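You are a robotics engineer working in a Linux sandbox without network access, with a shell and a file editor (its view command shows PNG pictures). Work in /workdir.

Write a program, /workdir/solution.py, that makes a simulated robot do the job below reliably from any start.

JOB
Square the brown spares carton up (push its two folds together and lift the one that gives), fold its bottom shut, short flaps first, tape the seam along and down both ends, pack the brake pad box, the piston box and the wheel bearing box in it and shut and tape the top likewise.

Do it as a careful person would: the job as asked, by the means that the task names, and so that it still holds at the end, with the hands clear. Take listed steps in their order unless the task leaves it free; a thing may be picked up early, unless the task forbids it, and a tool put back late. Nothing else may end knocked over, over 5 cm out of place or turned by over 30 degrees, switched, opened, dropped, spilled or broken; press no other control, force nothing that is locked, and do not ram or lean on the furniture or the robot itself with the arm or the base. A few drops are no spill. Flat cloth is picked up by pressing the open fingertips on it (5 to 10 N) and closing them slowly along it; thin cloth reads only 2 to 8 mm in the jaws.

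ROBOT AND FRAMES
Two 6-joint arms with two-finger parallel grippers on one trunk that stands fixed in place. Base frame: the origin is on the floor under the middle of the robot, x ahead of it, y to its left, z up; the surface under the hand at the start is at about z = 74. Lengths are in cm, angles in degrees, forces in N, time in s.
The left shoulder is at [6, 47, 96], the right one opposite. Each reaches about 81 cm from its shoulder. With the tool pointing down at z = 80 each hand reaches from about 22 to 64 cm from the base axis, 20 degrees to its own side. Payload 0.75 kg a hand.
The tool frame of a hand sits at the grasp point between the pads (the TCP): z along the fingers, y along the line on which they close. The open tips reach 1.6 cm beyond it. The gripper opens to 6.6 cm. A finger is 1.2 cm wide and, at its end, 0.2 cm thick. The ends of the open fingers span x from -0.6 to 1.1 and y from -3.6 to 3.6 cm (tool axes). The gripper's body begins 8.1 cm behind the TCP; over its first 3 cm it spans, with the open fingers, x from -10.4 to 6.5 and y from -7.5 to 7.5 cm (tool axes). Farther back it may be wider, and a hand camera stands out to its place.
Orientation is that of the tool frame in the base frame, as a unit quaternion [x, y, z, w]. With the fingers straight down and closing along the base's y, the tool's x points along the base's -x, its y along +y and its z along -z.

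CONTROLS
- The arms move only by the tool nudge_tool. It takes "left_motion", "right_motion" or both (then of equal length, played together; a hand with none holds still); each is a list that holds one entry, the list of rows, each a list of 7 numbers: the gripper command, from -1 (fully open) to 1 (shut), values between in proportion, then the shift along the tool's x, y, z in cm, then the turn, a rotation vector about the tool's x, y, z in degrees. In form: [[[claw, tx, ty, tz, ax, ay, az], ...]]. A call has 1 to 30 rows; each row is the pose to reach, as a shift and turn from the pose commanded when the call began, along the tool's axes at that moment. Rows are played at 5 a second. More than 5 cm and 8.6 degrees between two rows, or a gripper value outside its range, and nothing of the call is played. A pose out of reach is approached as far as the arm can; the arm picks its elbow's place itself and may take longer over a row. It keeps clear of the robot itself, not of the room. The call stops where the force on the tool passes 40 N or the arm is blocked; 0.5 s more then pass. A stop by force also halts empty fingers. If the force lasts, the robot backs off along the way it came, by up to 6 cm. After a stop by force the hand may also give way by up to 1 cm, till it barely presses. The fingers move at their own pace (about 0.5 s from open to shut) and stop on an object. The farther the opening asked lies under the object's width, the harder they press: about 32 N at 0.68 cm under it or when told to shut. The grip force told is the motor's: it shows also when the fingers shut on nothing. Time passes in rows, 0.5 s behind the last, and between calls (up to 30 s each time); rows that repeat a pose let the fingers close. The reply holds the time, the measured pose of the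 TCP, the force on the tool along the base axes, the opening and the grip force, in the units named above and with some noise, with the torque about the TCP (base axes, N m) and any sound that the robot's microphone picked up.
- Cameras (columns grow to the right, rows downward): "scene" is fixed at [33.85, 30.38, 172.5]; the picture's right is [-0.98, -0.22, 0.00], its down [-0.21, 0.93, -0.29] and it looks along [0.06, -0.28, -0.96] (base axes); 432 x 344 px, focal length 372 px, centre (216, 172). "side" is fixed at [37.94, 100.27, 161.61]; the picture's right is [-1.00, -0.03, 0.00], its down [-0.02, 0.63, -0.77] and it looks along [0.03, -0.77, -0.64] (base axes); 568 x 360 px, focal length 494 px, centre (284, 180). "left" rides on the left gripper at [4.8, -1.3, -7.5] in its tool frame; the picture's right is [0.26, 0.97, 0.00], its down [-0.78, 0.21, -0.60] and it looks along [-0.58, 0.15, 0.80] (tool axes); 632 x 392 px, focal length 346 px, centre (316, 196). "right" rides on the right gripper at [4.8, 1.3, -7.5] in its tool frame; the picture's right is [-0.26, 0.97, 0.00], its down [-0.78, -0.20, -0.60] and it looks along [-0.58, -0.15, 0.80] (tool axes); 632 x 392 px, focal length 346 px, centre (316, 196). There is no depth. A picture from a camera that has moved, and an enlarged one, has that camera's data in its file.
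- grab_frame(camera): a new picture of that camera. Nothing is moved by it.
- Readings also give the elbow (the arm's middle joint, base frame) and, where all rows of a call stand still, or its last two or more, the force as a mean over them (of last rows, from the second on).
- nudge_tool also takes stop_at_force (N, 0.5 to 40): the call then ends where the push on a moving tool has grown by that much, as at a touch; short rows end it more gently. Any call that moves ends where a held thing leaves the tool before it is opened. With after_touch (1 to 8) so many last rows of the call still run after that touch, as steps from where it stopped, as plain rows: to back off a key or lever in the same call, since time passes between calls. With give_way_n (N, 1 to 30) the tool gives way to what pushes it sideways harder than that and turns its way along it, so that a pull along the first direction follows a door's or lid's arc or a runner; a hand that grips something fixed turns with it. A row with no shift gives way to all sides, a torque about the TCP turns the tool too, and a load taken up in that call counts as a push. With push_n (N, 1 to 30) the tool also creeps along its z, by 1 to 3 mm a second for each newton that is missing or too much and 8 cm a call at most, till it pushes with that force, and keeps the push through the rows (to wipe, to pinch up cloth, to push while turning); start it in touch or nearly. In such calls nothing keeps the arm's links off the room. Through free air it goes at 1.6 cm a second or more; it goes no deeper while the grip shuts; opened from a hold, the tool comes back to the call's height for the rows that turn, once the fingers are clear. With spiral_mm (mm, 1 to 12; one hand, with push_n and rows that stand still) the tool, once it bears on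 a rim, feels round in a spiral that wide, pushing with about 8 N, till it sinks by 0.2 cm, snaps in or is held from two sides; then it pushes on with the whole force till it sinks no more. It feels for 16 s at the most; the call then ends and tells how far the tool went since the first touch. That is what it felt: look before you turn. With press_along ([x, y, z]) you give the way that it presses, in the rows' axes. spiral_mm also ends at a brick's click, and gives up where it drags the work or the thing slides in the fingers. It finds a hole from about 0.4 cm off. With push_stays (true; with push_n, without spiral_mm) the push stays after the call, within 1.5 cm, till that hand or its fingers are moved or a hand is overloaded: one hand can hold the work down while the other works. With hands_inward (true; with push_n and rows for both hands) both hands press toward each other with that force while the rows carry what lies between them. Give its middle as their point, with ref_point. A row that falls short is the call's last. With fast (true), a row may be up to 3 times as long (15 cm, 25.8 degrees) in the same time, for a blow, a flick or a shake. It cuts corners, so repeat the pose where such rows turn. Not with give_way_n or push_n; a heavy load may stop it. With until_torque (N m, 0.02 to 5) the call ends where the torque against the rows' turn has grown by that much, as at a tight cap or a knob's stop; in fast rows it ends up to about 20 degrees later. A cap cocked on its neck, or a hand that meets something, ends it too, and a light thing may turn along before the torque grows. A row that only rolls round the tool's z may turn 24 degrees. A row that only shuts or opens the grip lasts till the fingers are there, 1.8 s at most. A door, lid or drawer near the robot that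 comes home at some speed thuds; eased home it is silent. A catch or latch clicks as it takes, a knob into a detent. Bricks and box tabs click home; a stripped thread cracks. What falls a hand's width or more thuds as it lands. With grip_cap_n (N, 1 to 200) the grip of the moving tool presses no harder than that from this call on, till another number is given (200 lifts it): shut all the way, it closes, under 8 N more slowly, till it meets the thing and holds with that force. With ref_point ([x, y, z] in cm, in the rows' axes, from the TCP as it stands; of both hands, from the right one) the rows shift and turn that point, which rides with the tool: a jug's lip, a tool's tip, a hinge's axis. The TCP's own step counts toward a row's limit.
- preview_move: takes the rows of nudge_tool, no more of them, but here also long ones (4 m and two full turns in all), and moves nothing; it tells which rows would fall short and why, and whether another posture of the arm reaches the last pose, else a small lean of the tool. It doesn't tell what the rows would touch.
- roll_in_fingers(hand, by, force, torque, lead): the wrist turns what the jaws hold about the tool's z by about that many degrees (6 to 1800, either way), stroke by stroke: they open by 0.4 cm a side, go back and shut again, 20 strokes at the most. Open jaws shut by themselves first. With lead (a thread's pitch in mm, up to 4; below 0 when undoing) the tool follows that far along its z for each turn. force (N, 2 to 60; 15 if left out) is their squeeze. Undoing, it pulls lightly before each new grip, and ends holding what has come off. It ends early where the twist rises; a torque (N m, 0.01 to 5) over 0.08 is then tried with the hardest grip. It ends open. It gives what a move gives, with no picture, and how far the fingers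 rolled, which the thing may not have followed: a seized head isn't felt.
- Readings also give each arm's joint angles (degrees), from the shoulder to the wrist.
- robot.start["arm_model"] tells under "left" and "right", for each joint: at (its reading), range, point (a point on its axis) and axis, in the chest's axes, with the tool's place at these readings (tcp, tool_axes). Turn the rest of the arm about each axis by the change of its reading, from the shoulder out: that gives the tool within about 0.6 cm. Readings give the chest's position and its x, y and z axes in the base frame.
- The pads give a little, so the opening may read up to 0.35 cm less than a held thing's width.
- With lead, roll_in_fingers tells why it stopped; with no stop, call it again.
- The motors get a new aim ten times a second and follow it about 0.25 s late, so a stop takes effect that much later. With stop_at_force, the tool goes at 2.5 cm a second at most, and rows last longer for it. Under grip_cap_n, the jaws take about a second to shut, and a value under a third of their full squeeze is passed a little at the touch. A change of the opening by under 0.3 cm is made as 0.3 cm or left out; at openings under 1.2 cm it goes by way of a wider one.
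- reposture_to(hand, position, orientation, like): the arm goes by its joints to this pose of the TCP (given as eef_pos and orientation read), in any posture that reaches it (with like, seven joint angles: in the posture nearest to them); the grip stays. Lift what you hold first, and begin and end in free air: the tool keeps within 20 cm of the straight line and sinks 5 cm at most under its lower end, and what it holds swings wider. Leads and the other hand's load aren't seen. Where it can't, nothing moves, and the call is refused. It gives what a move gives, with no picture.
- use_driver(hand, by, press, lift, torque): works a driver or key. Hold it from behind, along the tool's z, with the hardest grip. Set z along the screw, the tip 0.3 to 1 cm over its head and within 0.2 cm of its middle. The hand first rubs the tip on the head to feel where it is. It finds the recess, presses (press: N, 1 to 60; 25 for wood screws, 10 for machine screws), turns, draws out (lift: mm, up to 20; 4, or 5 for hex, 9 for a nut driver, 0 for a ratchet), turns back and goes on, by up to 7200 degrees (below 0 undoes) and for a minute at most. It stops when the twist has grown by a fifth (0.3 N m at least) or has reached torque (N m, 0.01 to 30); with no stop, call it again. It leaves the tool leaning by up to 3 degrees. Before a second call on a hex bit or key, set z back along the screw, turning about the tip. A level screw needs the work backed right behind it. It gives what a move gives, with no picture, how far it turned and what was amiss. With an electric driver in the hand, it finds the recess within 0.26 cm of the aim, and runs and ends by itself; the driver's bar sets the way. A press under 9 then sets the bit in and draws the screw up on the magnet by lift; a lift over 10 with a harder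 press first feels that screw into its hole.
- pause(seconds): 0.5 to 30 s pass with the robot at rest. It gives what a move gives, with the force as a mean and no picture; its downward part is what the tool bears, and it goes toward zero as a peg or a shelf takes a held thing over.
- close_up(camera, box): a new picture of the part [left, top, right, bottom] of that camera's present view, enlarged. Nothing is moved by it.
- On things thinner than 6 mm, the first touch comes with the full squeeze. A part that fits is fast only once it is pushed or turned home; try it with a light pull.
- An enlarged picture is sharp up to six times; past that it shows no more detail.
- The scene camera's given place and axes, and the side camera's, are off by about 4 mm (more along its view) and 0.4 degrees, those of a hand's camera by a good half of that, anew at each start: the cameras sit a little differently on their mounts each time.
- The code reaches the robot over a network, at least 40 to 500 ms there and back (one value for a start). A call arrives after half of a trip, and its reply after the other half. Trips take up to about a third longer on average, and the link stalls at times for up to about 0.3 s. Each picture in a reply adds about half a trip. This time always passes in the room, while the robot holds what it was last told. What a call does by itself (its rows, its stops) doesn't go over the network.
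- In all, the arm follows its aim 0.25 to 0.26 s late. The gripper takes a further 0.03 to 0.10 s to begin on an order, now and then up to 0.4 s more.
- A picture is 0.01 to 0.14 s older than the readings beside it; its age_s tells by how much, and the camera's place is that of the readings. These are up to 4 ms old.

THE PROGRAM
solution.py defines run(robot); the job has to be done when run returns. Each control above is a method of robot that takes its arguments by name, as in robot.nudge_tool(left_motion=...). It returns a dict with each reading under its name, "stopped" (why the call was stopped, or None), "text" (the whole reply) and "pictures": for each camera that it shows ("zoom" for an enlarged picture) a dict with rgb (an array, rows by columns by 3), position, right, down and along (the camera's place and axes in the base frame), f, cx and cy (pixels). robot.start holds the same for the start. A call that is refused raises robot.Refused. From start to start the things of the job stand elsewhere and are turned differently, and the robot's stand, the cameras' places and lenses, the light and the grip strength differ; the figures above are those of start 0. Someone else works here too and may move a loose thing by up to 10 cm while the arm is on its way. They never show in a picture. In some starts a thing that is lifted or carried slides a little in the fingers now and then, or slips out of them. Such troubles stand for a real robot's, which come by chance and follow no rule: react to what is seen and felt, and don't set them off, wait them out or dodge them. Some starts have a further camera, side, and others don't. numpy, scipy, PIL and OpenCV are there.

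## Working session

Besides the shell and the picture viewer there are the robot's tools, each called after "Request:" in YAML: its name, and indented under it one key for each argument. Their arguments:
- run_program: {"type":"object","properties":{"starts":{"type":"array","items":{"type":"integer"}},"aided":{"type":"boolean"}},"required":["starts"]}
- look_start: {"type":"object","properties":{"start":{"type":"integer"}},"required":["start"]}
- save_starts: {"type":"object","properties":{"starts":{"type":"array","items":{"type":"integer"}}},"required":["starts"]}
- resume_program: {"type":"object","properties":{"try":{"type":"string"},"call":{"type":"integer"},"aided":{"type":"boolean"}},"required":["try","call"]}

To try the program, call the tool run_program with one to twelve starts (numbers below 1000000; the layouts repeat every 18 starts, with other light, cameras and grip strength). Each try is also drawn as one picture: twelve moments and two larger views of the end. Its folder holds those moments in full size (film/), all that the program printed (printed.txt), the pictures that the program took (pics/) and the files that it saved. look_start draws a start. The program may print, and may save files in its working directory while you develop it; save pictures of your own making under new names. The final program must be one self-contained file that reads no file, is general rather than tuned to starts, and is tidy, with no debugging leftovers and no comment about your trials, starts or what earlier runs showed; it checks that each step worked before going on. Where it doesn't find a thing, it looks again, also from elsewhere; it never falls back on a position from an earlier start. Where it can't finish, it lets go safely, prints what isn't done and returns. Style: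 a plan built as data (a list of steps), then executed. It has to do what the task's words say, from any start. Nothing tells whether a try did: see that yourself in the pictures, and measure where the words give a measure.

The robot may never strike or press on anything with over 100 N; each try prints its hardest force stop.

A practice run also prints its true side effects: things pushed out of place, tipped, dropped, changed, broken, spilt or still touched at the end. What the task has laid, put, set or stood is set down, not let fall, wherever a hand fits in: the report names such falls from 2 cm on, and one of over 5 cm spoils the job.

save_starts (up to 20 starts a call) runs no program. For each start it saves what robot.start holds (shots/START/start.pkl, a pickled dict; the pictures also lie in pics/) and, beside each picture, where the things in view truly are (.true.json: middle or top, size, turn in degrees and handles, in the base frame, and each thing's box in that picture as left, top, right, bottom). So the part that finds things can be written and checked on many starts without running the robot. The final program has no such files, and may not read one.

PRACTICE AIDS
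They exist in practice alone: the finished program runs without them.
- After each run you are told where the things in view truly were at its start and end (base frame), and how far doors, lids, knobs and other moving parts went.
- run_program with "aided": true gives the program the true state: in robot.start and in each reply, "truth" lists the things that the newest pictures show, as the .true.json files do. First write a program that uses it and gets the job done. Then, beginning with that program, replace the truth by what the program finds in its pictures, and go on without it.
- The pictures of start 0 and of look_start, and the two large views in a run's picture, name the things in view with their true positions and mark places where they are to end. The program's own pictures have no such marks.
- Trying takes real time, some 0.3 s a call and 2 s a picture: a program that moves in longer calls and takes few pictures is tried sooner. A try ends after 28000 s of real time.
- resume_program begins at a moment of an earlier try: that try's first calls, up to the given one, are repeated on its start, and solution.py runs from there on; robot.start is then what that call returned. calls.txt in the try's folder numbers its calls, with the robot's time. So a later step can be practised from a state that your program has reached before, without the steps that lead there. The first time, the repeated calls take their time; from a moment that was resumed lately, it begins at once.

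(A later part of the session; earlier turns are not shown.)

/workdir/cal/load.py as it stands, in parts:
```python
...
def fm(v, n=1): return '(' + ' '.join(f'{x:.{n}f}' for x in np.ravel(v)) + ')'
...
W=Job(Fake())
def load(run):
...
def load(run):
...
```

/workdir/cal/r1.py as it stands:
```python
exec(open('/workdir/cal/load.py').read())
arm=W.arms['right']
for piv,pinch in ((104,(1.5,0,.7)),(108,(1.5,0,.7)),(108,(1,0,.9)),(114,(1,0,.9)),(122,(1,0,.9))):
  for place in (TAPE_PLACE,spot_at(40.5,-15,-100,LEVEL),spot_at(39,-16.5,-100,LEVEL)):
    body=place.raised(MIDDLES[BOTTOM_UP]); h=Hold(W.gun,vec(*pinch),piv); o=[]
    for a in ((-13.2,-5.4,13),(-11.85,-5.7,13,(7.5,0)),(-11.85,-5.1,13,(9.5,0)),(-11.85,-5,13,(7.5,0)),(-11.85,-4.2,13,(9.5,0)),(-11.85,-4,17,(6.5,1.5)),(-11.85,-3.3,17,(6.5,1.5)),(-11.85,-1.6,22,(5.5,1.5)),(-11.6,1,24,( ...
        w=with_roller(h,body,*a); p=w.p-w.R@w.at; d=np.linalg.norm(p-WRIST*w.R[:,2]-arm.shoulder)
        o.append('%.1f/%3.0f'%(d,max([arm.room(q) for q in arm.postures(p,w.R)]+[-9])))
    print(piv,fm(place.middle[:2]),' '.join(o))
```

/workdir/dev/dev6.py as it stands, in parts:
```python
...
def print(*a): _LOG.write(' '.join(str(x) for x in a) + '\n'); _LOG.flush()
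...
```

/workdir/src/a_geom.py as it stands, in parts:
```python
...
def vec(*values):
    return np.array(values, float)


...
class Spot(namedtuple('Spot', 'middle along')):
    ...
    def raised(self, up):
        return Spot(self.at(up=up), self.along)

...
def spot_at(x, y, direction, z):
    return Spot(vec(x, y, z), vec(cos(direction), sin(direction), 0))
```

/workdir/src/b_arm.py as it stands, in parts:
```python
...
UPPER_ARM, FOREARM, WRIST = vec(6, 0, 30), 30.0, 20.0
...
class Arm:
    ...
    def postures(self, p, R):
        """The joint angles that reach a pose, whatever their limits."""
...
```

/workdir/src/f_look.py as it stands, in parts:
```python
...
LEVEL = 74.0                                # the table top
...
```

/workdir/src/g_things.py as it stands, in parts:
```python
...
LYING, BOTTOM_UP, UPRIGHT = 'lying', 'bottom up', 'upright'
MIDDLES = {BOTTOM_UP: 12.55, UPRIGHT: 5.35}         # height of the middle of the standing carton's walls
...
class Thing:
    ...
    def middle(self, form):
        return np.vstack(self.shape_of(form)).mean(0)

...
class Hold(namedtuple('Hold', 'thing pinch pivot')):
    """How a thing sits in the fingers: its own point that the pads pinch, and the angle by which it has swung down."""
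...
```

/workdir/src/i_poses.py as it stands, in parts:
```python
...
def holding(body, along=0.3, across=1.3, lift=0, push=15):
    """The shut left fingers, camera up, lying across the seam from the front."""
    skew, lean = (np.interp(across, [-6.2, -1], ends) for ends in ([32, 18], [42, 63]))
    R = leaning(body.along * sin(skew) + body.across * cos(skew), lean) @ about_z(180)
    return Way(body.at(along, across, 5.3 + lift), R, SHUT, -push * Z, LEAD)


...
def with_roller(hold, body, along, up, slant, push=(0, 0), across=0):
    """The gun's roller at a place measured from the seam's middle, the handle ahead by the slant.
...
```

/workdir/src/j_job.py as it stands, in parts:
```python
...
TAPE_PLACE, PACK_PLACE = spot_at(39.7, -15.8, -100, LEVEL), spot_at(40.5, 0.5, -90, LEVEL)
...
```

```bash
cd /workdir && sed -n 509,650p src/j_job.py; cat src/y_plan.py src/z_run.py; diff old/src_146/j_job.py src/j_job.py
```

```text
    def into_carton(self, box, spot, height=LOWEST):
        slot = SLOTS[box.name]
        R = leaning(about_z(slot.direction) @ spot.along, slot.lean)
        return [Way(spot.at(slot.along, slot.across, up), R) for up in (19 + box.form[2], height)]

    def packing_grasps(self, box, spot, carton):
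        """Hands and ways that take a box standing at the spot as its place in the carton needs."""
        slot, grasps, blocks = SLOTS[box.name], [], self.blocks
        self.blocks = {**blocks, CARTON: blocks_round(carton, Carton.shape_of(Form(UPRIGHT)))}
        for hand in HANDS:
            for end in spot.both_ways:
                ways = on_box(end, slot.first_lean, min(slot.ahead, box.form[0] / 4), box.form[2] - slot.depth)
                if self.can(hand, ways, box.name) and self.can(hand, self.into_carton(box, carton), CARTON, *BOXES):
                    grasps.append((hand, end, ways))
        self.blocks = blocks
        return grasps

    def in_the_way(self, spot, size, more=0):
        track = [block for share in (0, 0.33, 0.67, 1)
                 for block in blocks_round(self.carton.spot.toward(self.flat_place, share), [np.vstack(self.carton.shape)])]
        left_hand = Block(self.flat_place.at(-26.5, 0.5), np.eye(3), vec(5.5, 10, 9))
        return gap_between(footprint(spot, size), [WORK_PLACE, left_hand, *track]) < 0.5 + more

    def clear_work_place(self):
        """Sets aside the boxes that are in the way of the work, or that could not be packed from where they stand."""
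        for thing in self.carton, *self.loose_boxes:
            self.see(thing)
        flat = self.carton.form.wall < SQUARE
        for box in sorted(self.loose_boxes, key=lambda box: -box.spot.middle[1]):
            if self.in_the_way(box.spot, box.form) or flat and not self.packing_grasps(box, box.spot, PACK_PLACE):
                self.set_aside(box)

    def set_aside(self, box):
        """Moves a box out of the way, to where it can be packed from; one hand may pass it to the other by way of
        the table. Tells whether there was a way."""
        def final(hand, spot):
            return not self.in_the_way(spot, box.form, 1) and self.packing_grasps(box, spot, PACK_PLACE)

        def passing(hand, spot):
            return any(self.can(OTHER[hand], on_box(end, 20, 0, box.form[2] - 2), box.name) for end in spot.both_ways)

        return any(self.shift(box, tilts, final) or self.shift(box, tilts, passing) and self.shift(box, [0], final)
                   for tilts in ([0], [-9, 9], [-17, 17]))

    def shift(self, box, tilts, suits):
        """Moves a box to the nearest free spot that suits. Tells whether there was one."""
        height, grasps = max(2.3, box.form[2] - 1.2), {}
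        for ahead, lean, hand, end, tilt in product((0, -box.form[0] / 4), (20, 35, 5, 48), HANDS, box.spot.both_ways, tilts):
            if self.can(hand, ways := on_box(end, lean, ahead, height, tilt), box.name):
                grasps.setdefault((hand, lean), (end, ahead, ways))
        for spot in self.free_spots(box) if grasps else []:
            for (hand, lean), (end, ahead, ways) in grasps.items():
                if self.can(hand, on_box(spot, lean, ahead, height), box.name, room=10):
                    if not suits(hand, spot):
                        break
                    self.pick(hand, box, end, ways)
                    self.set_down(hand, [spot])
                    self.locate(box)
                    return True
        return False

    def free_spots(self, box):
        """Spots of the table with room for a box, the roomy and near ones first, in a slightly random order."""
        others = [block for name, blocks in self.blocks.items() if name not in ('table', 'platform', box.name)
                  for block in blocks]
        places = sorted(((x, y) for x in range(24, 65, 2) for y in range(-40, 60, 2)),
                        key=lambda place: np.linalg.norm(place - box.spot.middle[:2]) + 2 * self.dice.random())
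        for room in (3, 1.5):
            for x, y in places:
                for direction in (-30, 0, -60, 30, -90, 60, 90):
                    spot = spot_at(x, y, direction, LEVEL)
                    points = footprint(spot, box.form)
                    if gap_between(points, others) > room and self.table_round(points) > room:
                        yield spot

    def pack(self, name):
        box, slot = self.things[name], SLOTS[name]
        self.bring(PACK_PLACE)
        if not box.fresh and self.lies_in_carton(box):
            self.blocks.pop(name, None)
            return
        self.locate(box)
        if not self.packing_grasps(box, box.spot, self.carton.spot) and not self.set_aside(box):
            self.bring(TAPE_PLACE)
            self.set_aside(box)
            self.bring(PACK_PLACE)
        grasps = self.packing_grasps(box, box.spot, self.carton.spot)
        if not grasps:
            raise Trouble(f'the {name} cannot be taken as the carton needs')
        hand, end, ways = grasps[0]
        arm = self.arms[hand]
        self.pick(hand, box, end, ways)
        self.get_ready({hand: self.into_carton(box, self.carton.spot)}, CARTON, 'table')
        slide, _, swing = self.see_hold(hand)
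        if abs(slide) > 1 or abs(swing) > 12:
            raise Trouble(f'the {name} has slid in the fingers')
        below = -(arm.hold.points(box.shape[0]) @ arm.pose_of(arm.aim)[1].T)[:, 2].min()
        floor = FLOOR + (self.things[slot.on].form[2] if slot.on else 0)
        above, down = self.into_carton(box, self.carton.spot, max(LOWEST, floor + below))
        self.move({hand: [down]}, speed=1.2, hold=2)
        self.release(hand, self.carton.spot, above, max(OPEN, claw_for(self.width(hand) + 1)))
        del self.blocks[name]
        if not self.lies_in_carton(box):
            raise Trouble(f'the {name} does not show in the carton')

    def lies_in_carton(self, box):
        views = self.locate(self.carton)
        inside = self.carton.spot.holds([CORNERS * (10, 7, 4) + 5 * Z])
        return max((likeness(view, box.colours)[cover(view, inside) > 0] > 0.5).sum() for view in views) > 400

    # ------------------------------------------------------------------ ending
    def withdraw(self):
        for hand in HANDS:
            self.stand_back(hand)

    def recover(self):
        """Puts down what the hands hold, and takes them away from the work."""
        for thing in self.things.values():
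            thing.fresh = False
        for hand in reversed(HANDS):
            arm = self.arms[hand]
            self.move({hand: [Way(None)]}, hold=6)
            if arm.hold and self.width(hand) < 1:
                thing = arm.hold.thing
                self.put(thing, Spot(vec(*arm.pose[0][:2], LEVEL), thing.spot.along))
                arm.hold = arm.load = None
            self.back_off(hand)
            if arm.hold and arm.hold.thing is self.gun:
                self.return_gun()
            elif arm.hold:
                self.set_down(hand, chain([arm.hold.thing.spot], self.free_spots(arm.hold.thing)))

    def back_off(self, hand):
        """Takes a hand that is close to something a little way off, in the direction that frees it most."""
        arm, clearance = self.arms[hand], self.gauge(hand, ['table'])
        p, R = arm.pose_of(arm.aim)
        shifts = [3 * unit(shift) for shift in (-R[:, 2], Z, *(Z + about_z(angle) @ X * 2 for angle in range(0, 360, 45)))]
        ends = [(q, shift) for shift in shifts if (q := arm.nearest(p + shift, R, arm.aim)) is not None and arm.room(q) > 2]
        if ends and self.gauge(hand)(arm.aim) < 2:
            self.move({hand: [Way(p + max(ends, key=lambda end: min(3, clearance(end[0])))[1])]}, speed=1)

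# --------------------------------------------------------------------------- the plan
Step = namedtuple('Step', 'words action')
PLAN = [Step('calibrate the arms', Job.calibrate),
        Step('find the things', Job.survey),
        Step('square the carton up', Job.square),
        Step('stand it bottom up', Job.stand_up),
        Step('fold its bottom shut', Job.fold),
        Step('tape its bottom', Job.tape),
        Step('turn it over', Job.turn_over),
        *[Step(f'pack the {name}', partial(Job.pack, name=name)) for name in BOXES],
        Step('fold its top shut', Job.fold),
        Step('tape its top', Job.tape),
        Step('take the hands away', Job.withdraw)]
TRIES = 8


def carry_out(job, step):
    """Tells whether the step worked; after a trouble the hands let go safely and try anew."""
    for attempt in range(TRIES):
        try:
            if attempt:
                job.recover()
            step.action(job)
            return True
        except (Trouble, job.robot.Refused) as trouble:
            print(f'Trouble at "{step.words}": {trouble}')
    return False


def run(robot):
    job = Job(robot)
    for number, step in enumerate(PLAN):
        if not carry_out(job, step):
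            for action in (job.recover, job.withdraw):
                with suppress(Trouble, robot.Refused):
                    action()
            print('Not done:', '; '.join(step.words for step in PLAN[number:]))
            return
    print('The job is done.')
415c415
<         """Sticks the tape to the left end and rolls it up and along the seam."""
---
>         """Sticks the tape to the left end, above any strip from below, and rolls it up and along the seam."""
416a417
>         depth = 5.4 if self.carton.form.stance == BOTTOM_UP else 4.8
420c421
<         self.move({'right': [roller(-14.2, -1, 28), roller(-13.2, -6.4, 13)]}, speed=1.5)
---
>         self.move({'right': [roller(-14.2, -1, 28), roller(-13.2, -depth, 13)]}, speed=1.5)
424,426c425,427
<         self.move({'right': [roller(-11.85, -6.4, 13), roller(-11.85, -6.1, 13, (4, 0))]}, speed=0.4)
<         for up, push in ((-5.7, 7.5), (-5.4, 8.5), (-5.1, 9.5)):
<             self.move({'right': [roller(-11.85, up, 13, (push, 0))]}, speed=0.4, hold=4)
---
>         self.move({'right': [roller(-11.85, -depth, 13), roller(-11.85, 0.2 - depth, 13, (4, 0))]}, speed=0.4)
>         for rise, push in ((0.4, 7.5), (0.8, 8.5), (1.2, 9.5)):
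>             self.move({'right': [roller(-11.85, rise - depth, 13, (push, 0))]}, speed=0.4, hold=4)
430c431
<         self.move({'right': [roller(-11.85, -4, 17, (6.5, 1.5)), roller(-11.85, -1.6, 22, (5.5, 1.5))]}, speed=0.4)
---
>         self.move({'right': [roller(-11.85, -3.3, 17, (6.5, 1.5)), roller(-11.85, -1.6, 22, (5.5, 1.5))]}, speed=0.4)
```

```bash
cd /workdir && python3 cal/r1.py; cat cal/load.py; sed -n 1,266p src/b_arm.py
```

```text
104 (39.7 -15.8) 58.9/ 19 59.9/  9 60.3/  2 60.3/  3 60.8/ -9 58.4/ 22 58.8/ 19 56.5/ 34 55.6/ 38 52.8/ 50
104 (40.5 -15.0) 59.8/ 10 60.8/ -9 61.2/ -9 61.2/ -9 61.7/ -9 59.3/ 15 59.7/ 11 57.4/ 29 56.4/ 34 53.7/ 47
104 (39.0 -16.5) 58.1/ 25 59.1/ 17 59.5/ 13 59.5/ 14 60.0/  7 57.6/ 28 58.0/ 25 55.8/ 37 54.8/ 42 52.1/ 53
108 (39.7 -15.8) 58.2/ 23 59.2/ 16 59.6/ 12 59.6/ 12 60.1/  5 57.7/ 27 58.1/ 24 55.8/ 37 54.9/ 42 52.1/ 53
108 (40.5 -15.0) 59.2/ 16 60.1/  5 60.6/ -5 60.5/ -3 61.1/ -9 58.6/ 21 59.0/ 18 56.7/ 33 55.7/ 38 53.0/ 49
108 (39.0 -16.5) 57.4/ 29 58.4/ 22 58.8/ 19 58.8/ 19 59.3/ 15 56.9/ 31 57.3/ 29 55.1/ 41 54.2/ 45 51.4/ 55
108 (39.7 -15.8) 58.5/ 22 59.5/ 13 59.9/  9 59.9/  9 60.4/ -0 58.0/ 25 58.4/ 22 56.1/ 36 55.1/ 40 52.3/ 52
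108 (40.5 -15.0) 59.4/ 14 60.4/  1 60.8/ -9 60.8/ -9 61.3/ -9 58.9/ 19 59.3/ 15 57.0/ 31 56.0/ 36 53.2/ 49
108 (39.0 -16.5) 57.7/ 27 58.7/ 20 59.1/ 17 59.1/ 17 59.6/ 12 57.2/ 30 57.6/ 27 55.3/ 39 54.4/ 43 51.6/ 55
114 (39.7 -15.8) 57.5/ 28 58.4/ 22 58.9/ 19 58.8/ 19 59.4/ 14 56.9/ 31 57.3/ 29 55.0/ 41 54.1/ 45 51.4/ 55
114 (40.5 -15.0) 58.4/ 22 59.4/ 15 59.8/ 10 59.7/ 11 60.3/  3 57.8/ 26 58.2/ 23 55.9/ 37 54.9/ 41 52.2/ 52
114 (39.0 -16.5) 56.7/ 33 57.6/ 27 58.1/ 24 58.0/ 25 58.6/ 21 56.1/ 36 56.6/ 33 54.3/ 44 53.4/ 48 50.6/ 58
122 (39.7 -15.8) 56.2/ 35 57.0/ 31 57.5/ 28 57.4/ 29 58.0/ 25 55.5/ 39 55.9/ 37 53.7/ 47 52.8/ 50 50.1/ 60
122 (40.5 -15.0) 57.2/ 30 57.9/ 25 58.4/ 22 58.3/ 23 58.9/ 19 56.4/ 34 56.8/ 32 54.5/ 43 53.6/ 47 51.0/ 57
122 (39.0 -16.5) 55.4/ 39 56.2/ 35 56.7/ 33 56.6/ 33 57.2/ 30 54.7/ 42 55.2/ 40 52.9/ 50 52.1/ 53 49.4/ 62
import pickle,time,glob,sys,types,builtins
for f in sorted(glob.glob('/workdir/src/[a-y]_*.py')): exec(compile(open(f).read(),f.split('/')[-1],'exec'))
from PIL import Image
np.set_printoptions(precision=2, suppress=True, linewidth=170)
def fm(v, n=1): return '(' + ' '.join(f'{x:.{n}f}' for x in np.ravel(v)) + ')'
G=globals()
class U(pickle.Unpickler):
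    def find_class(s,m,n): return G[n] if n in G and 'run_path' in m else super().find_class(m,n)
class Fake:
    Refused=KeyError
    def __init__(s,k=0): s.start=pickle.load(open(f'/workdir/shots/{k}/start.pkl','rb'))
W=Job(Fake())
def load(run):
    run=glob.glob(f'/workdir/runs/{run}*')[0] if '_start' not in run else '/workdir/runs/'+run
    import os
    if os.path.exists(f'{run}/views.pkl'): arms,vlog,W.bare=U(open(f'{run}/views.pkl','rb')).load()
    else:
        vlog=[]; f=open(f'{run}/views2.pkl','rb')
        while f.peek(1):
            d=U(f).load()
            if 'bare' in d: W.bare=d['bare']
            else: vlog.append(d)
    for d in vlog: d['view'].locate()
    return {d['n']:d for d in vlog}
def at(d):
    W.blocks=dict(d['blocks'])
    for n,(s,f) in d['things'].items(): 
        if n==CARTON and isinstance(f.wall,str): f=Form(f.stance, 90, *{'open': (0, 0, 0), 'shorts in':(51,0,0),'front in': (85, 28, 0), 'folded': (85, 28, 28), 'pressed': (85, 51, 51), 'shut': (85, 90, 90)}[f.wall])
        W.things[n].spot,W.things[n].form=s,f
    return d['view']
def outline(view,hulls,img=None,col=(0,255,0)):
    img=view.rgb.copy() if img is None else img; m=cover(view,hulls)
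    cv2.drawContours(img,cv2.findContours(m,cv2.RETR_LIST,cv2.CHAIN_APPROX_NONE)[0],-1,col,1); return img
def grey(score): return np.uint8(127*(1+score[...,None]*np.ones(3)))
def sheet(ims,cols,scale=1):
    ims=[cv2.resize(i,None,fx=scale,fy=scale,interpolation=cv2.INTER_AREA) for i in ims]; ims+=[0*ims[0]]*(-len(ims)%cols)
    Image.fromarray(np.vstack([np.hstack(ims[i:i+cols]) for i in range(0,len(ims),cols)])).save('/workdir/tmp/a.png')
def show(L,items,cols=4,scale=0.5):
    ims=[]
    for n,name in items:
        v=at(L[n]); t=W.things[name]; h=L[n]['hold']
        hulls=[v.tool[0]+h.points(x)@v.tool[1].T for x in t.shape] if h else t.spot.holds(t.shape) if t.spot else []
        ims+=[outline(v,hulls),outline(v,hulls,grey(W.scores(t,[v],hulls)[0]))]
    sheet(ims,cols,scale)
_load=load
def load(run):
    L=_load(run); d=glob.glob(f'/workdir/runs/{run}*')[0] if '_start' not in run else '/workdir/runs/'+run; w={}
    for e in L.values():
        v=e['view']
        if not hasattr(v.arm,'white'):
            h=v.arm.name
            if h not in w: w[h]=white_in(types.SimpleNamespace(rgb=np.array(Image.open(f).convert('RGB'))) for f in sorted(glob.glob(f'{d}/pics/*_{h}.png'))[1:8])
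            v.arm.white=w[h]
        v.__dict__.pop('tints',None)
    return L
# --------------------------------------------------------------------------- arms
HANDS = ('left', 'right')
SIDES = {'left': 1, 'right': -1}
OTHER = {'left': 'right', 'right': 'left'}
SHOULDERS = {hand: vec(6, 47 * side, 96) for hand, side in SIDES.items()}
OPEN, SHUT = -1.0, 1.0
TIP = vec(0.5, 0, 1.7)                      # middle of the shut fingertips, in tool axes
LIMITS = vec((-175, 175), (-104, 70), (20, 178), (-175, 175), (-105, 126), (-175, 175))
UPPER_ARM, FOREARM, WRIST = vec(6, 0, 30), 30.0, 20.0
SAG = vec(0, 0.16, 0.145, 0.7, 0.2, 0)      # degrees that each joint gives per N m of the arm's weight
GIVE = vec(0.9, 0.38, 0.29, 0.72, 0.45, 3)  # degrees that each joint gives per N m from outside
STICK = vec(0.16, 0.22, 0.43, 0.16, 0.22, 0.08)
STICK_PER_LOAD = vec(0, 0.085, 0, 0, 0, 0)

# A waypoint: the point `at` of the tool goes to p, with the tool's axes R, pressing there with `force`.
Way = namedtuple('Way', 'p R claw force at', defaults=(None, None, None, None))


class Arm:
    """Kinematics of one arm, and the commands that bring its soft joints to a true pose."""

    def __init__(self, name):
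        self.name, self.shoulder, self.side = name, SHOULDERS[name], SIDES[name]
        self.offset = np.zeros(6)           # true joint angles less the readings
        self.shift = np.zeros(3)            # true place of the shoulder less the given one
        self.mount = np.zeros(6)            # the hand camera's error on its mount: turn and shift
        self.white = np.ones(3)             # the colour in which that camera shows the table
        self.lean = np.zeros(6)             # the side from which each joint's friction was taken up
        self.trim = np.zeros(6)
        self.force = np.zeros(3)
        self.at = np.zeros(3)
        self.hold = None                    # what is held, and how
        self.load = None                    # the mass that the hand bears, and its middle in tool axes
        self.claw = OPEN
        self.read = self.aim = self.sent = None

    def links(self, q):
        """Joint axes, points on them, the TCP and the tool's axes."""
        s = -self.side
        waist = about_z(s * q[0])
        shoulder = self.shoulder + self.shift
        elbow = shoulder + waist @ about_y(q[1]) @ UPPER_ARM
        fore = waist @ about_y(q[1] + q[2])
        wrist = elbow + FOREARM * fore[:, 2]
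        rolled = fore @ about_z(s * q[3])
        R = rolled @ about_y(q[4]) @ about_z(s * q[5])
        axes = np.array([s * Z, waist[:, 1], waist[:, 1], s * fore[:, 2], rolled[:, 1], s * R[:, 2]])
        points = np.array([shoulder, shoulder, elbow, wrist, wrist, wrist])
        return axes, points, wrist + WRIST * R[:, 2], R

    def pose_of(self, q):
        return self.links(q)[2:]

    def postures(self, p, R):
        """The joint angles that reach a pose, whatever their limits."""
        s = -self.side
        w = p - WRIST * R[:, 2] - self.shoulder - self.shift
        a, d = np.linalg.norm(UPPER_ARM), np.linalg.norm(w)
        if not 5 < d < a + FOREARM - 0.01:
            return []
        crank = math.degrees(math.atan2(UPPER_ARM[0], UPPER_ARM[2]))
        bend = math.degrees(math.acos((d * d - a * a - FOREARM ** 2) / (2 * a * FOREARM)))
        rise = math.degrees(math.atan2(math.hypot(w[0], w[1]), w[2])
                            - math.acos((d * d + a * a - FOREARM ** 2) / (2 * a * d)))
        M = (about_z(heading(w)) @ about_y(rise + bend)).T @ R
        pitch = math.degrees(math.acos(min(1.0, max(-1.0, M[2, 2]))))
        return [vec(s * heading(w), rise - crank, bend + crank, s * heading(k * M[:, 2]), k * pitch,
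                    s * heading((-k * M[2, 0], k * M[2, 1]))) for k in (1, -1)]

    def nearest(self, p, R, q):
        options = [q + wrap(other - q) for other in self.postures(p, R)]
        return min(options, key=lambda other: np.abs(other - q).sum()) if options else None

    def room(self, q):
        """Degrees left before the nearest joint limit."""
        q = q - self.offset
        return min(np.min(q - LIMITS[:, 0]), np.min(LIMITS[:, 1] - q))

    @property
    def joints(self):
        return self.read + self.offset

    @property
    def pose(self):
        return self.pose_of(self.joints)

    def point(self, at):
        p, R = self.pose
        return p + R @ at

    def command_for(self, q, lean, force, at):
        """The pose to command so that the arm comes to rest at the true joint angles q."""
        axes, points, p, R = self.links(q)

        def torques(place, push):
            return np.einsum('ij,ij->i', axes, np.cross(place - points, push)) / 100

        elbow, wrist = points[2], points[3]
        weight = np.zeros(6)
        for joints, mass, middle in ((2, 0.8, 0.3 * self.shoulder + 0.7 * elbow), (3, 0.73, 0.4 * elbow + 0.6 * wrist),
                                     (5, 0.12, wrist + 4 * R[:, 2]), (6, 0.6, wrist + R @ vec(-1, 0, 9.5))):
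            weight[:joints] += torques(middle, -9.81 * mass * Z)[:joints]
        outside = torques(p + R @ at, -force)
        if self.load:
            outside += torques(p + R @ self.load[1], -9.81 * self.load[0] * Z)
        stick = STICK + STICK_PER_LOAD * np.abs(weight + outside)
        p, R = self.pose_of(q - self.offset - SAG * weight - GIVE * outside + lean * stick + self.trim)
        return p - self.shift, R


class Rig:
    """Both arms: turns waypoints into calls and keeps the books on what was commanded."""

    def __init__(self, robot):
        self.robot, self.heard = robot, ''
        self.arms = {hand: Arm(hand) for hand in HANDS}
        self.take(robot.start)
        for arm in self.arms.values():
            self.resync(arm)

    def take(self, reply):
        self.reply = reply
        self.heard += str(reply.get('heard') or '')
        for hand, arm in self.arms.items():
            angles = reply[hand + '_joint angles']
            rough = vec(*angles[:2], *angles[3:])
            p, R = self.read_pose(hand)
            exact = arm.nearest(p + arm.shift, R, rough)
            arm.read = exact if exact is not None and np.abs(exact - rough).max() < 0.6 else rough
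        return reply

    def read_pose(self, hand):
        return vec(*self.reply[hand + '_eef_pos']), Rotation.from_quat(self.reply[hand + '_orientation']).as_matrix()

    def resync(self, arm):
        arm.sent, arm.aim = self.read_pose(arm.name), arm.joints
        arm.trim, arm.lean, arm.force = np.zeros(6), np.zeros(6), np.zeros(3)

    def astray(self, hand):
        """How far a hand's working point stands from where it was sent."""
        arm = self.arms[hand]
        p, R = arm.pose_of(arm.aim)
        return arm.point(arm.at) - p - R @ arm.at

    def width(self, hand):
        return self.reply[hand + '_gripper_width']

    def rows_through(self, paths, speed, spin, begin=None):
        """For each hand the rows (joints, claw, force, at) through its waypoints; the hands keep in step."""
        rows = {hand: [] for hand in paths}
        now = {hand: (arm.aim if begin is None else begin, arm.claw, arm.force, arm.at)
               for hand, arm in self.arms.items() if hand in paths}
        for leg in range(max(map(len, paths.values()))):
            legs, count = {}, 1
            for hand, ways in paths.items():
                way = ways[leg] if leg < len(ways) else Way(None, force=now[hand][2], at=now[hand][3])
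                at = np.zeros(3) if way.at is None else way.at
                p, R = self.arms[hand].pose_of(now[hand][0])
                start = p + R @ at
                shift = np.zeros(3) if way.p is None else way.p - start
                twist = np.zeros(3) if way.R is None else turn_of(way.R @ R.T)
                travel = np.linalg.norm(shift) + np.linalg.norm(at) * math.radians(np.linalg.norm(twist))
                count = max(count, math.ceil(travel / speed), math.ceil(np.linalg.norm(twist) / spin))
                legs[hand] = way, at, start, R, shift, twist
            for hand, (way, at, start, R, shift, twist) in legs.items():
                arm, (q, claw, force, _) = self.arms[hand], now[hand]
                claw = claw if way.claw is None else way.claw
                goal = np.zeros(3) if way.force is None else way.force
                for k in np.arange(1, count + 1) / count:
                    axes = turn_by(k * twist) @ R
                    q = arm.nearest(start + k * shift - axes @ at, axes, q)
                    if q is None or arm.room(q) < 1.5:
                        raise NoRoom(f'the {hand} arm cannot reach {np.round(start + k * shift)}')
                    rows[hand].append((q, claw, force + k * (goal - force), at))
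                now[hand] = rows[hand][-1]
        return rows

    def move(self, paths, speed=3.0, spin=6.0, hold=0, **options):
        """Moves the hands through their waypoints, in cm and degrees a row."""
        rows = self.rows_through(paths, speed, spin)
        self.play({hand: steps + steps[-1:] * hold for hand, steps in rows.items()}, **options)

    def glide(self, hand, goals, step=4.0):
        """Turns the joints evenly from goal to goal, which is safe where the wrist passes through straight."""
        arm, rows = self.arms[hand], []
        q = arm.aim
        for goal in np.atleast_2d(goals):
            count = max(1, math.ceil(np.abs(goal - q).max() / step))
            rows += [(q + k / count * (goal - q), arm.claw, np.zeros(3), np.zeros(3)) for k in range(1, count + 1)]
            q = goal
        self.play({hand: rows})

    def play(self, rows, **options):
        poses = {}
        for hand, steps in rows.items():
            arm, poses[hand] = self.arms[hand], []
            for q, claw, force, at in steps:
                arm.lean = np.clip(arm.lean + (q - arm.aim) / 0.08, -1, 1)
                arm.aim, arm.claw, arm.force, arm.at = q, claw, force, at
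                poses[hand].append((*arm.command_for(q, arm.lean, force, at), claw))
        self.send(poses, **options)

    def send(self, poses, **options):
        """Sends commanded poses, split where a step would be too long for one row."""
        steps, last = [], {hand: self.arms[hand].sent for hand in poses}
        for row in zip(*poses.values()):
            goal = dict(zip(poses, row))
            twist = {hand: turn_of(goal[hand][1] @ last[hand][1].T) for hand in goal}
            count = math.ceil(max(max(np.linalg.norm(goal[hand][0] - last[hand][0]) / 4.8,
                                      np.linalg.norm(twist[hand]) / 8.3, 0.1) for hand in goal))
            for k in np.arange(1, count + 1) / count:
                steps.append({hand: (last[hand][0] + k * (p - last[hand][0]), turn_by(k * twist[hand]) @ last[hand][1], claw)
                              for hand, (p, _, claw) in goal.items()})
            last = goal
        for first in range(0, len(steps), 30):
            batch, motion = steps[first:first + 30], {}
            for hand in poses:
                p0, R0 = self.arms[hand].sent
                motion[hand + '_motion'] = [[[float(v) for v in (claw, *R0.T @ (p - p0), *turn_of(R0.T @ R))]
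                                             for p, R, claw in (step[hand] for step in batch)]]
                self.arms[hand].sent = batch[-1][hand][:2]
            reply = self.take(self.robot.nudge_tool(**motion, **options))
            if 'thing left' in str(reply['stopped']) and not any(self.arms[hand].hold for hand in poses):
                return self.go_on(steps[first + int(re.search(r'row (\d+)', reply['text'])[1]) - 1:], options)
            if reply['stopped'] or 'out of reach' in reply['text']:
                for hand in HANDS if reply['stopped'] else poses:
                    self.resync(self.arms[hand])
                raise Trouble(reply['stopped']) if reply['stopped'] else FellShort('a move was out of reach')

    def go_on(self, steps, options):
        """Takes up a move that was stopped because something that both fingers merely touched has left them."""
        poses = {hand: [step.get(hand, (*arm.sent, arm.claw)) for step in steps] for hand, arm in self.arms.items()}
        for hand, arm in self.arms.items():
            arm.sent = self.read_pose(hand)
        self.send(poses, **options)

    def settle(self, *hands, within=0.15, tries=3):
        """Trims the commands of hands in free air until they stand where they were sent."""
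        for _ in range(tries):
            rows = {}
            for hand in hands:
                arm = self.arms[hand]
                if np.linalg.norm(self.astray(hand)) > within:
                    miss = arm.aim - arm.joints
                    onward = miss * arm.lean > 0
                    arm.trim = arm.trim + np.where(onward, 0.8, 0.5) * miss
                    arm.lean = np.where(np.abs(miss) > 0.1, np.sign(miss), arm.lean)
                    rows[hand] = [(arm.aim, arm.claw, arm.force, arm.at)]
            if not rows:
                return
            self.play(rows)

    def swing(self, hand, q):
        """Takes an arm by its joints to the true joint angles q."""
        arm = self.arms[hand]
        arm.trim, arm.force, arm.at = np.zeros(6), np.zeros(3), np.zeros(3)
        arm.lean = np.clip((q - arm.aim) / 0.08, -1, 1)
        p, R = arm.command_for(q, arm.lean, arm.force, arm.at)
        like = [float(v) for v in (*q[:2], 0, *q[2:])]
        reply = self.take(self.robot.reposture_to(hand=hand, position=p.tolist(), like=like,
                                                  orientation=Rotation.from_matrix(R).as_quat().tolist()))
        arm.sent, arm.aim = (p, R), q
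        if reply['stopped'] or np.abs(arm.joints - q).max() > 8:
            self.resync(arm)
            raise Trouble(f'the {hand} arm did not reach its posture')
```

```bash
cd /workdir; ls runs | tail -12; for r in runs/148*; do echo $r; grep -n "cannot reach\|Trouble" $r/log.txt | head; done
```

```text
143_start111
144_start111
145_start111
146_start116
146_start117
146_start118
146_start119
146_start120
146_start121
147_start117
147_start118
148_start117
runs/148_start117
19:Trouble at "tape its bottom": the right arm cannot reach [43. -4. 87.]
41:Trouble at "tape its bottom": the right arm cannot reach [43. -3. 87.]
69:Trouble at "tape its bottom": the right arm cannot reach [43. -5. 87.]
98:Trouble at "tape its bottom": the right arm cannot reach [43. -4. 87.]
```

```bash
cd /workdir && cat > cal/r2.py <<'E'
exec(open('/workdir/cal/load.py').read())
arm=W.arms['right']; L=W.arms['left']
def room(arm,w):
    p=w.p-w.R@w.at; d=np.linalg.norm(p-WRIST*w.R[:,2]-arm.shoulder)
    return d,max([arm.room(q) for q in arm.postures(p,w.R)]+[-9])
for place in (TAPE_PLACE,spot_at(39,-16.5,-100,LEVEL),spot_at(39.7,-17,-100,LEVEL),spot_at(39.2,-16.5,-97,LEVEL)):
  body=place.raised(MIDDLES[BOTTOM_UP])
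  print(fm(place.middle[:2]), 'left', ' '.join('%.1f/%3.0f'%room(L,w) for w in (holding(body),holding(body,0,-6.2,0,11),holding(body,-2,0.5),holding(body,across=2,lift=.5),holding(body,-2,0,9,0))))
  for piv in (105,110,115,120):
    h=Hold(W.gun,vec(1,0,.9),piv); o=[]
    for a in ((26,0,20,(0,0),7),(0,3,45,(0,0),11),(-11.85,-4.2,13,(9.5,0)),(-11.85,-4.2,15,(9.5,0)),(-11.85,-3.6,17,(9.5,0)),(0,1,27,(3.5,-7)),(9.5,1,40,(3.5,-7)),(13.2,-.8,54),(11.85,-1.3,54,(-5,-1)),(11.85,-5,54,(-5,-1.5)),(11.85,-6,30,(-5,-1.5)),(19,1,25)):
        o.append('%.1f/%3.0f'%room(arm,with_roller(h,body,*a)))
    print('  ',piv,' '.join(o))
E
python3 cal/r2.py; grep -h "piv" runs/147*/log.txt runs/148*/log.txt | grep -o "piv [0-9.]*" | sort | uniq -c; sed -n 1,60p src/c_room.py
```

```text
(39.7 -15.8) left 57.4/ 16 56.0/ 26 55.0/ 22 57.8/ 15 56.4/ 28
   105 47.4/ 38 46.2/ 59 60.9/ -9 59.7/ 11 58.9/ 19 48.9/ 47 40.3/ 50 33.2/ 39 31.5/ 39 29.2/ 43 35.3/ 58 43.4/ 40
   110 46.0/ 43 44.8/ 66 60.1/  6 58.9/ 19 58.0/ 25 47.8/ 51 39.0/ 55 31.7/ 42 30.0/ 43 27.6/ 41 34.0/ 55 42.2/ 45
   115 44.5/ 49 43.5/ 72 59.2/ 16 58.0/ 25 57.1/ 30 46.8/ 55 37.8/ 61 30.3/ 46 28.6/ 43 26.1/ 38 32.7/ 52 40.9/ 51
   120 43.0/ 55 42.1/ 75 58.3/ 23 57.1/ 30 56.3/ 35 45.7/ 59 36.5/ 61 28.8/ 43 27.1/ 40 24.5/ 34 31.4/ 49 39.6/ 56
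(39.0 -16.5) left 57.8/ 14 56.4/ 25 55.4/ 21 58.2/ 13 56.9/ 26
   105 47.1/ 37 45.7/ 59 60.1/  5 58.9/ 18 58.1/ 24 48.2/ 47 39.9/ 49 33.0/ 37 31.3/ 37 29.0/ 41 34.9/ 57 43.0/ 39
   110 45.7/ 43 44.3/ 65 59.3/ 15 58.1/ 24 57.2/ 30 47.2/ 51 38.7/ 54 31.6/ 40 29.9/ 40 27.5/ 41 33.6/ 54 41.8/ 44
   115 44.2/ 48 42.9/ 71 58.4/ 22 57.2/ 30 56.4/ 34 46.2/ 55 37.4/ 59 30.2/ 44 28.5/ 43 25.9/ 37 32.3/ 51 40.6/ 49
   120 42.7/ 54 41.6/ 73 57.5/ 28 56.3/ 35 55.5/ 39 45.1/ 58 36.1/ 60 28.7/ 43 27.0/ 40 24.4/ 34 31.0/ 48 39.3/ 55
(39.7 -17.0) left 58.5/ 12 57.1/ 23 56.1/ 19 58.9/ 11 57.5/ 24
   105 47.6/ 37 46.2/ 58 60.1/  5 59.0/ 18 58.1/ 24 48.4/ 47 40.3/ 48 33.7/ 37 32.0/ 37 29.7/ 41 35.4/ 58 43.4/ 39
   110 46.2/ 43 44.8/ 64 59.3/ 15 58.1/ 24 57.3/ 30 47.4/ 51 39.0/ 54 32.2/ 40 30.5/ 41 28.2/ 42 34.0/ 55 42.2/ 44
   115 44.7/ 48 43.4/ 71 58.4/ 22 57.2/ 30 56.4/ 34 46.3/ 55 37.8/ 59 30.7/ 44 29.1/ 44 26.6/ 39 32.7/ 52 40.9/ 49
   120 43.2/ 54 42.0/ 74 57.5/ 28 56.3/ 35 55.5/ 39 45.2/ 59 36.4/ 61 29.2/ 44 27.6/ 41 25.0/ 35 31.4/ 49 39.6/ 55
(39.2 -16.5) left 58.6/ 12 57.1/ 23 56.2/ 19 58.9/ 11 57.6/ 24
   105 48.4/ 36 46.9/ 56 59.9/  9 58.7/ 20 57.9/ 26 48.6/ 47 40.9/ 47 34.9/ 36 33.2/ 37 31.0/ 41 36.1/ 57 44.1/ 38
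   110 47.0/ 42 45.5/ 63 58.9/ 18 57.8/ 26 57.0/ 31 47.5/ 51 39.6/ 52 33.4/ 40 31.7/ 40 29.5/ 44 34.7/ 57 42.8/ 43
   115 45.5/ 48 44.1/ 69 58.0/ 25 56.8/ 32 56.0/ 36 46.4/ 56 38.3/ 58 31.9/ 44 30.2/ 44 27.9/ 41 33.3/ 53 41.5/ 49
   120 43.9/ 54 42.6/ 76 57.1/ 31 55.9/ 37 55.1/ 41 45.2/ 60 37.0/ 62 30.3/ 47 28.7/ 43 26.2/ 38 31.9/ 50 40.1/ 54
      1 piv 100.2
      1 piv 101.3
      1 piv 101.5
      1 piv 101.7
      1 piv 102.6
      1 piv 102.7
      2 piv 105.7
      1 piv 106.0
      6 piv 106.3
      5 piv 106.5
      2 piv 106.6
      3 piv 106.7
      2 piv 106.8
      1 piv 107.0
     10 piv 107.1
      5 piv 109.2
      1 piv 109.7
      1 piv 110.2
      4 piv 110.3
      1 piv 113.0
      1 piv 113.3
      1 piv 115.2
      1 piv 116.5
      1 piv 117.6
      1 piv 119.5
      1 piv 119.8
      1 piv 119.9
      1 piv 120.8
      1 piv 121.6
      6 piv 122.1
      1 piv 124.1
      1 piv 124.3
      1 piv 83.1
      1 piv 86.4
      1 piv 88.2
      1 piv 94.2
      1 piv 96.3
      1 piv 98.3
      1 piv 99.9

# --------------------------------------------------------------------------- keeping clear
Block = namedtuple('Block', 'middle axes half')
CORNERS = vec(*[(x, y, z) for x in (-1, 1) for y in (-1, 1) for z in (-1, 1)])
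HAND_BALLS = vec(*[(0, y, -8.4, 2.3) for y in (-5.6, -2.8, 0, 2.8, 5.6)], (5, -1.5, -8, 1.8), (5, 1.5, -8, 1.8),
                 (-8.8, 0, -11.2, 3.2), (-5.5, 0, -11.5, 3), (0, 0, -12, 3.5), (0, 0, -16, 3.5), (0, 0, -20, 3.7))
FINGER_BALLS = vec((0.5, 0.1, 1.2, 0.55), (0.3, 0.4, -0.3, 1.0), (0.1, 0.9, -2.2, 1.6), (0, 1.3, -4.8, 2.4))
JOINT_COST = vec(1, 1, 0.8, 0.4, 0.5, 0.3)


def hulls_of(blocks, more=0):
    return [middle + CORNERS * (half + more) @ axes.T for middle, axes, half in blocks]


def claw_for(gap):
    return 1 - gap / 3.3


def balls_of(arm, q, claw):
    """Middles and radii of balls that cover the hand, what it holds and the forearm."""
    _, points, p, R = arm.links(q)
    finger = FINGER_BALLS + (0, 1.65 * (1 - claw), 0, 0)
    balls = np.vstack([finger, finger * (1, -1, 1, 1), HAND_BALLS, *([arm.hold.balls] if arm.hold else [])])
    fore = points[2] + np.linspace(0, 0.85, 6)[:, None] * (points[3] - points[2])
    return np.vstack([p + balls[:, :3] @ R.T, fore]), np.r_[balls[:, 3], [3.6] * 6]


def between(these, those):
    """The gap between two sets of balls."""
    return (np.linalg.norm(these[0][:, None] - those[0], axis=2) - these[1][:, None] - those[1]).min()


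class Mover(Rig):
    """Moves the arms round the things in the room."""

    def __init__(self, robot):
        super().__init__(robot)
        self.blocks = {'table': [Block(vec(50, 0, 44), np.eye(3), vec(80, 150, 30))],
                       'platform': [Block(vec(-3, 0, 63), np.eye(3), vec(22, 90, 20.5))]}
        self.dice = np.random.default_rng(0)

    def gauge(self, hand, skip=(), claw=None):
        """A function that tells how far an arm, at given joint angles, is from everything else."""
        arm, other = self.arms[hand], self.arms[OTHER[hand]]
        middle, axes, half = map(np.array, zip(*[block for name, blocks in self.blocks.items() if name not in skip
                                                 for block in blocks]))
        others = balls_of(other, other.aim, other.claw)

        def clearance(q):
            points, radii = balls_of(arm, q, arm.claw if claw is None else claw)
            out = np.abs((points - middle[:, None]) @ axes) - half[:, None]
            gap = (np.linalg.norm(np.maximum(out, 0), axis=2) + np.minimum(out.max(2), 0) - radii).min()
            return gap if other.name in skip else min(gap, between((points, radii), others) - 1)
        return clearance

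    def route(self, hand, goal, margin=2.0):
        """Joint angles to pass on a free way to the goal."""
        arm, clearance = self.arms[hand], self.gauge(hand)
        ends = [(q, clearance(q)) for q in (arm.aim, goal)]
```

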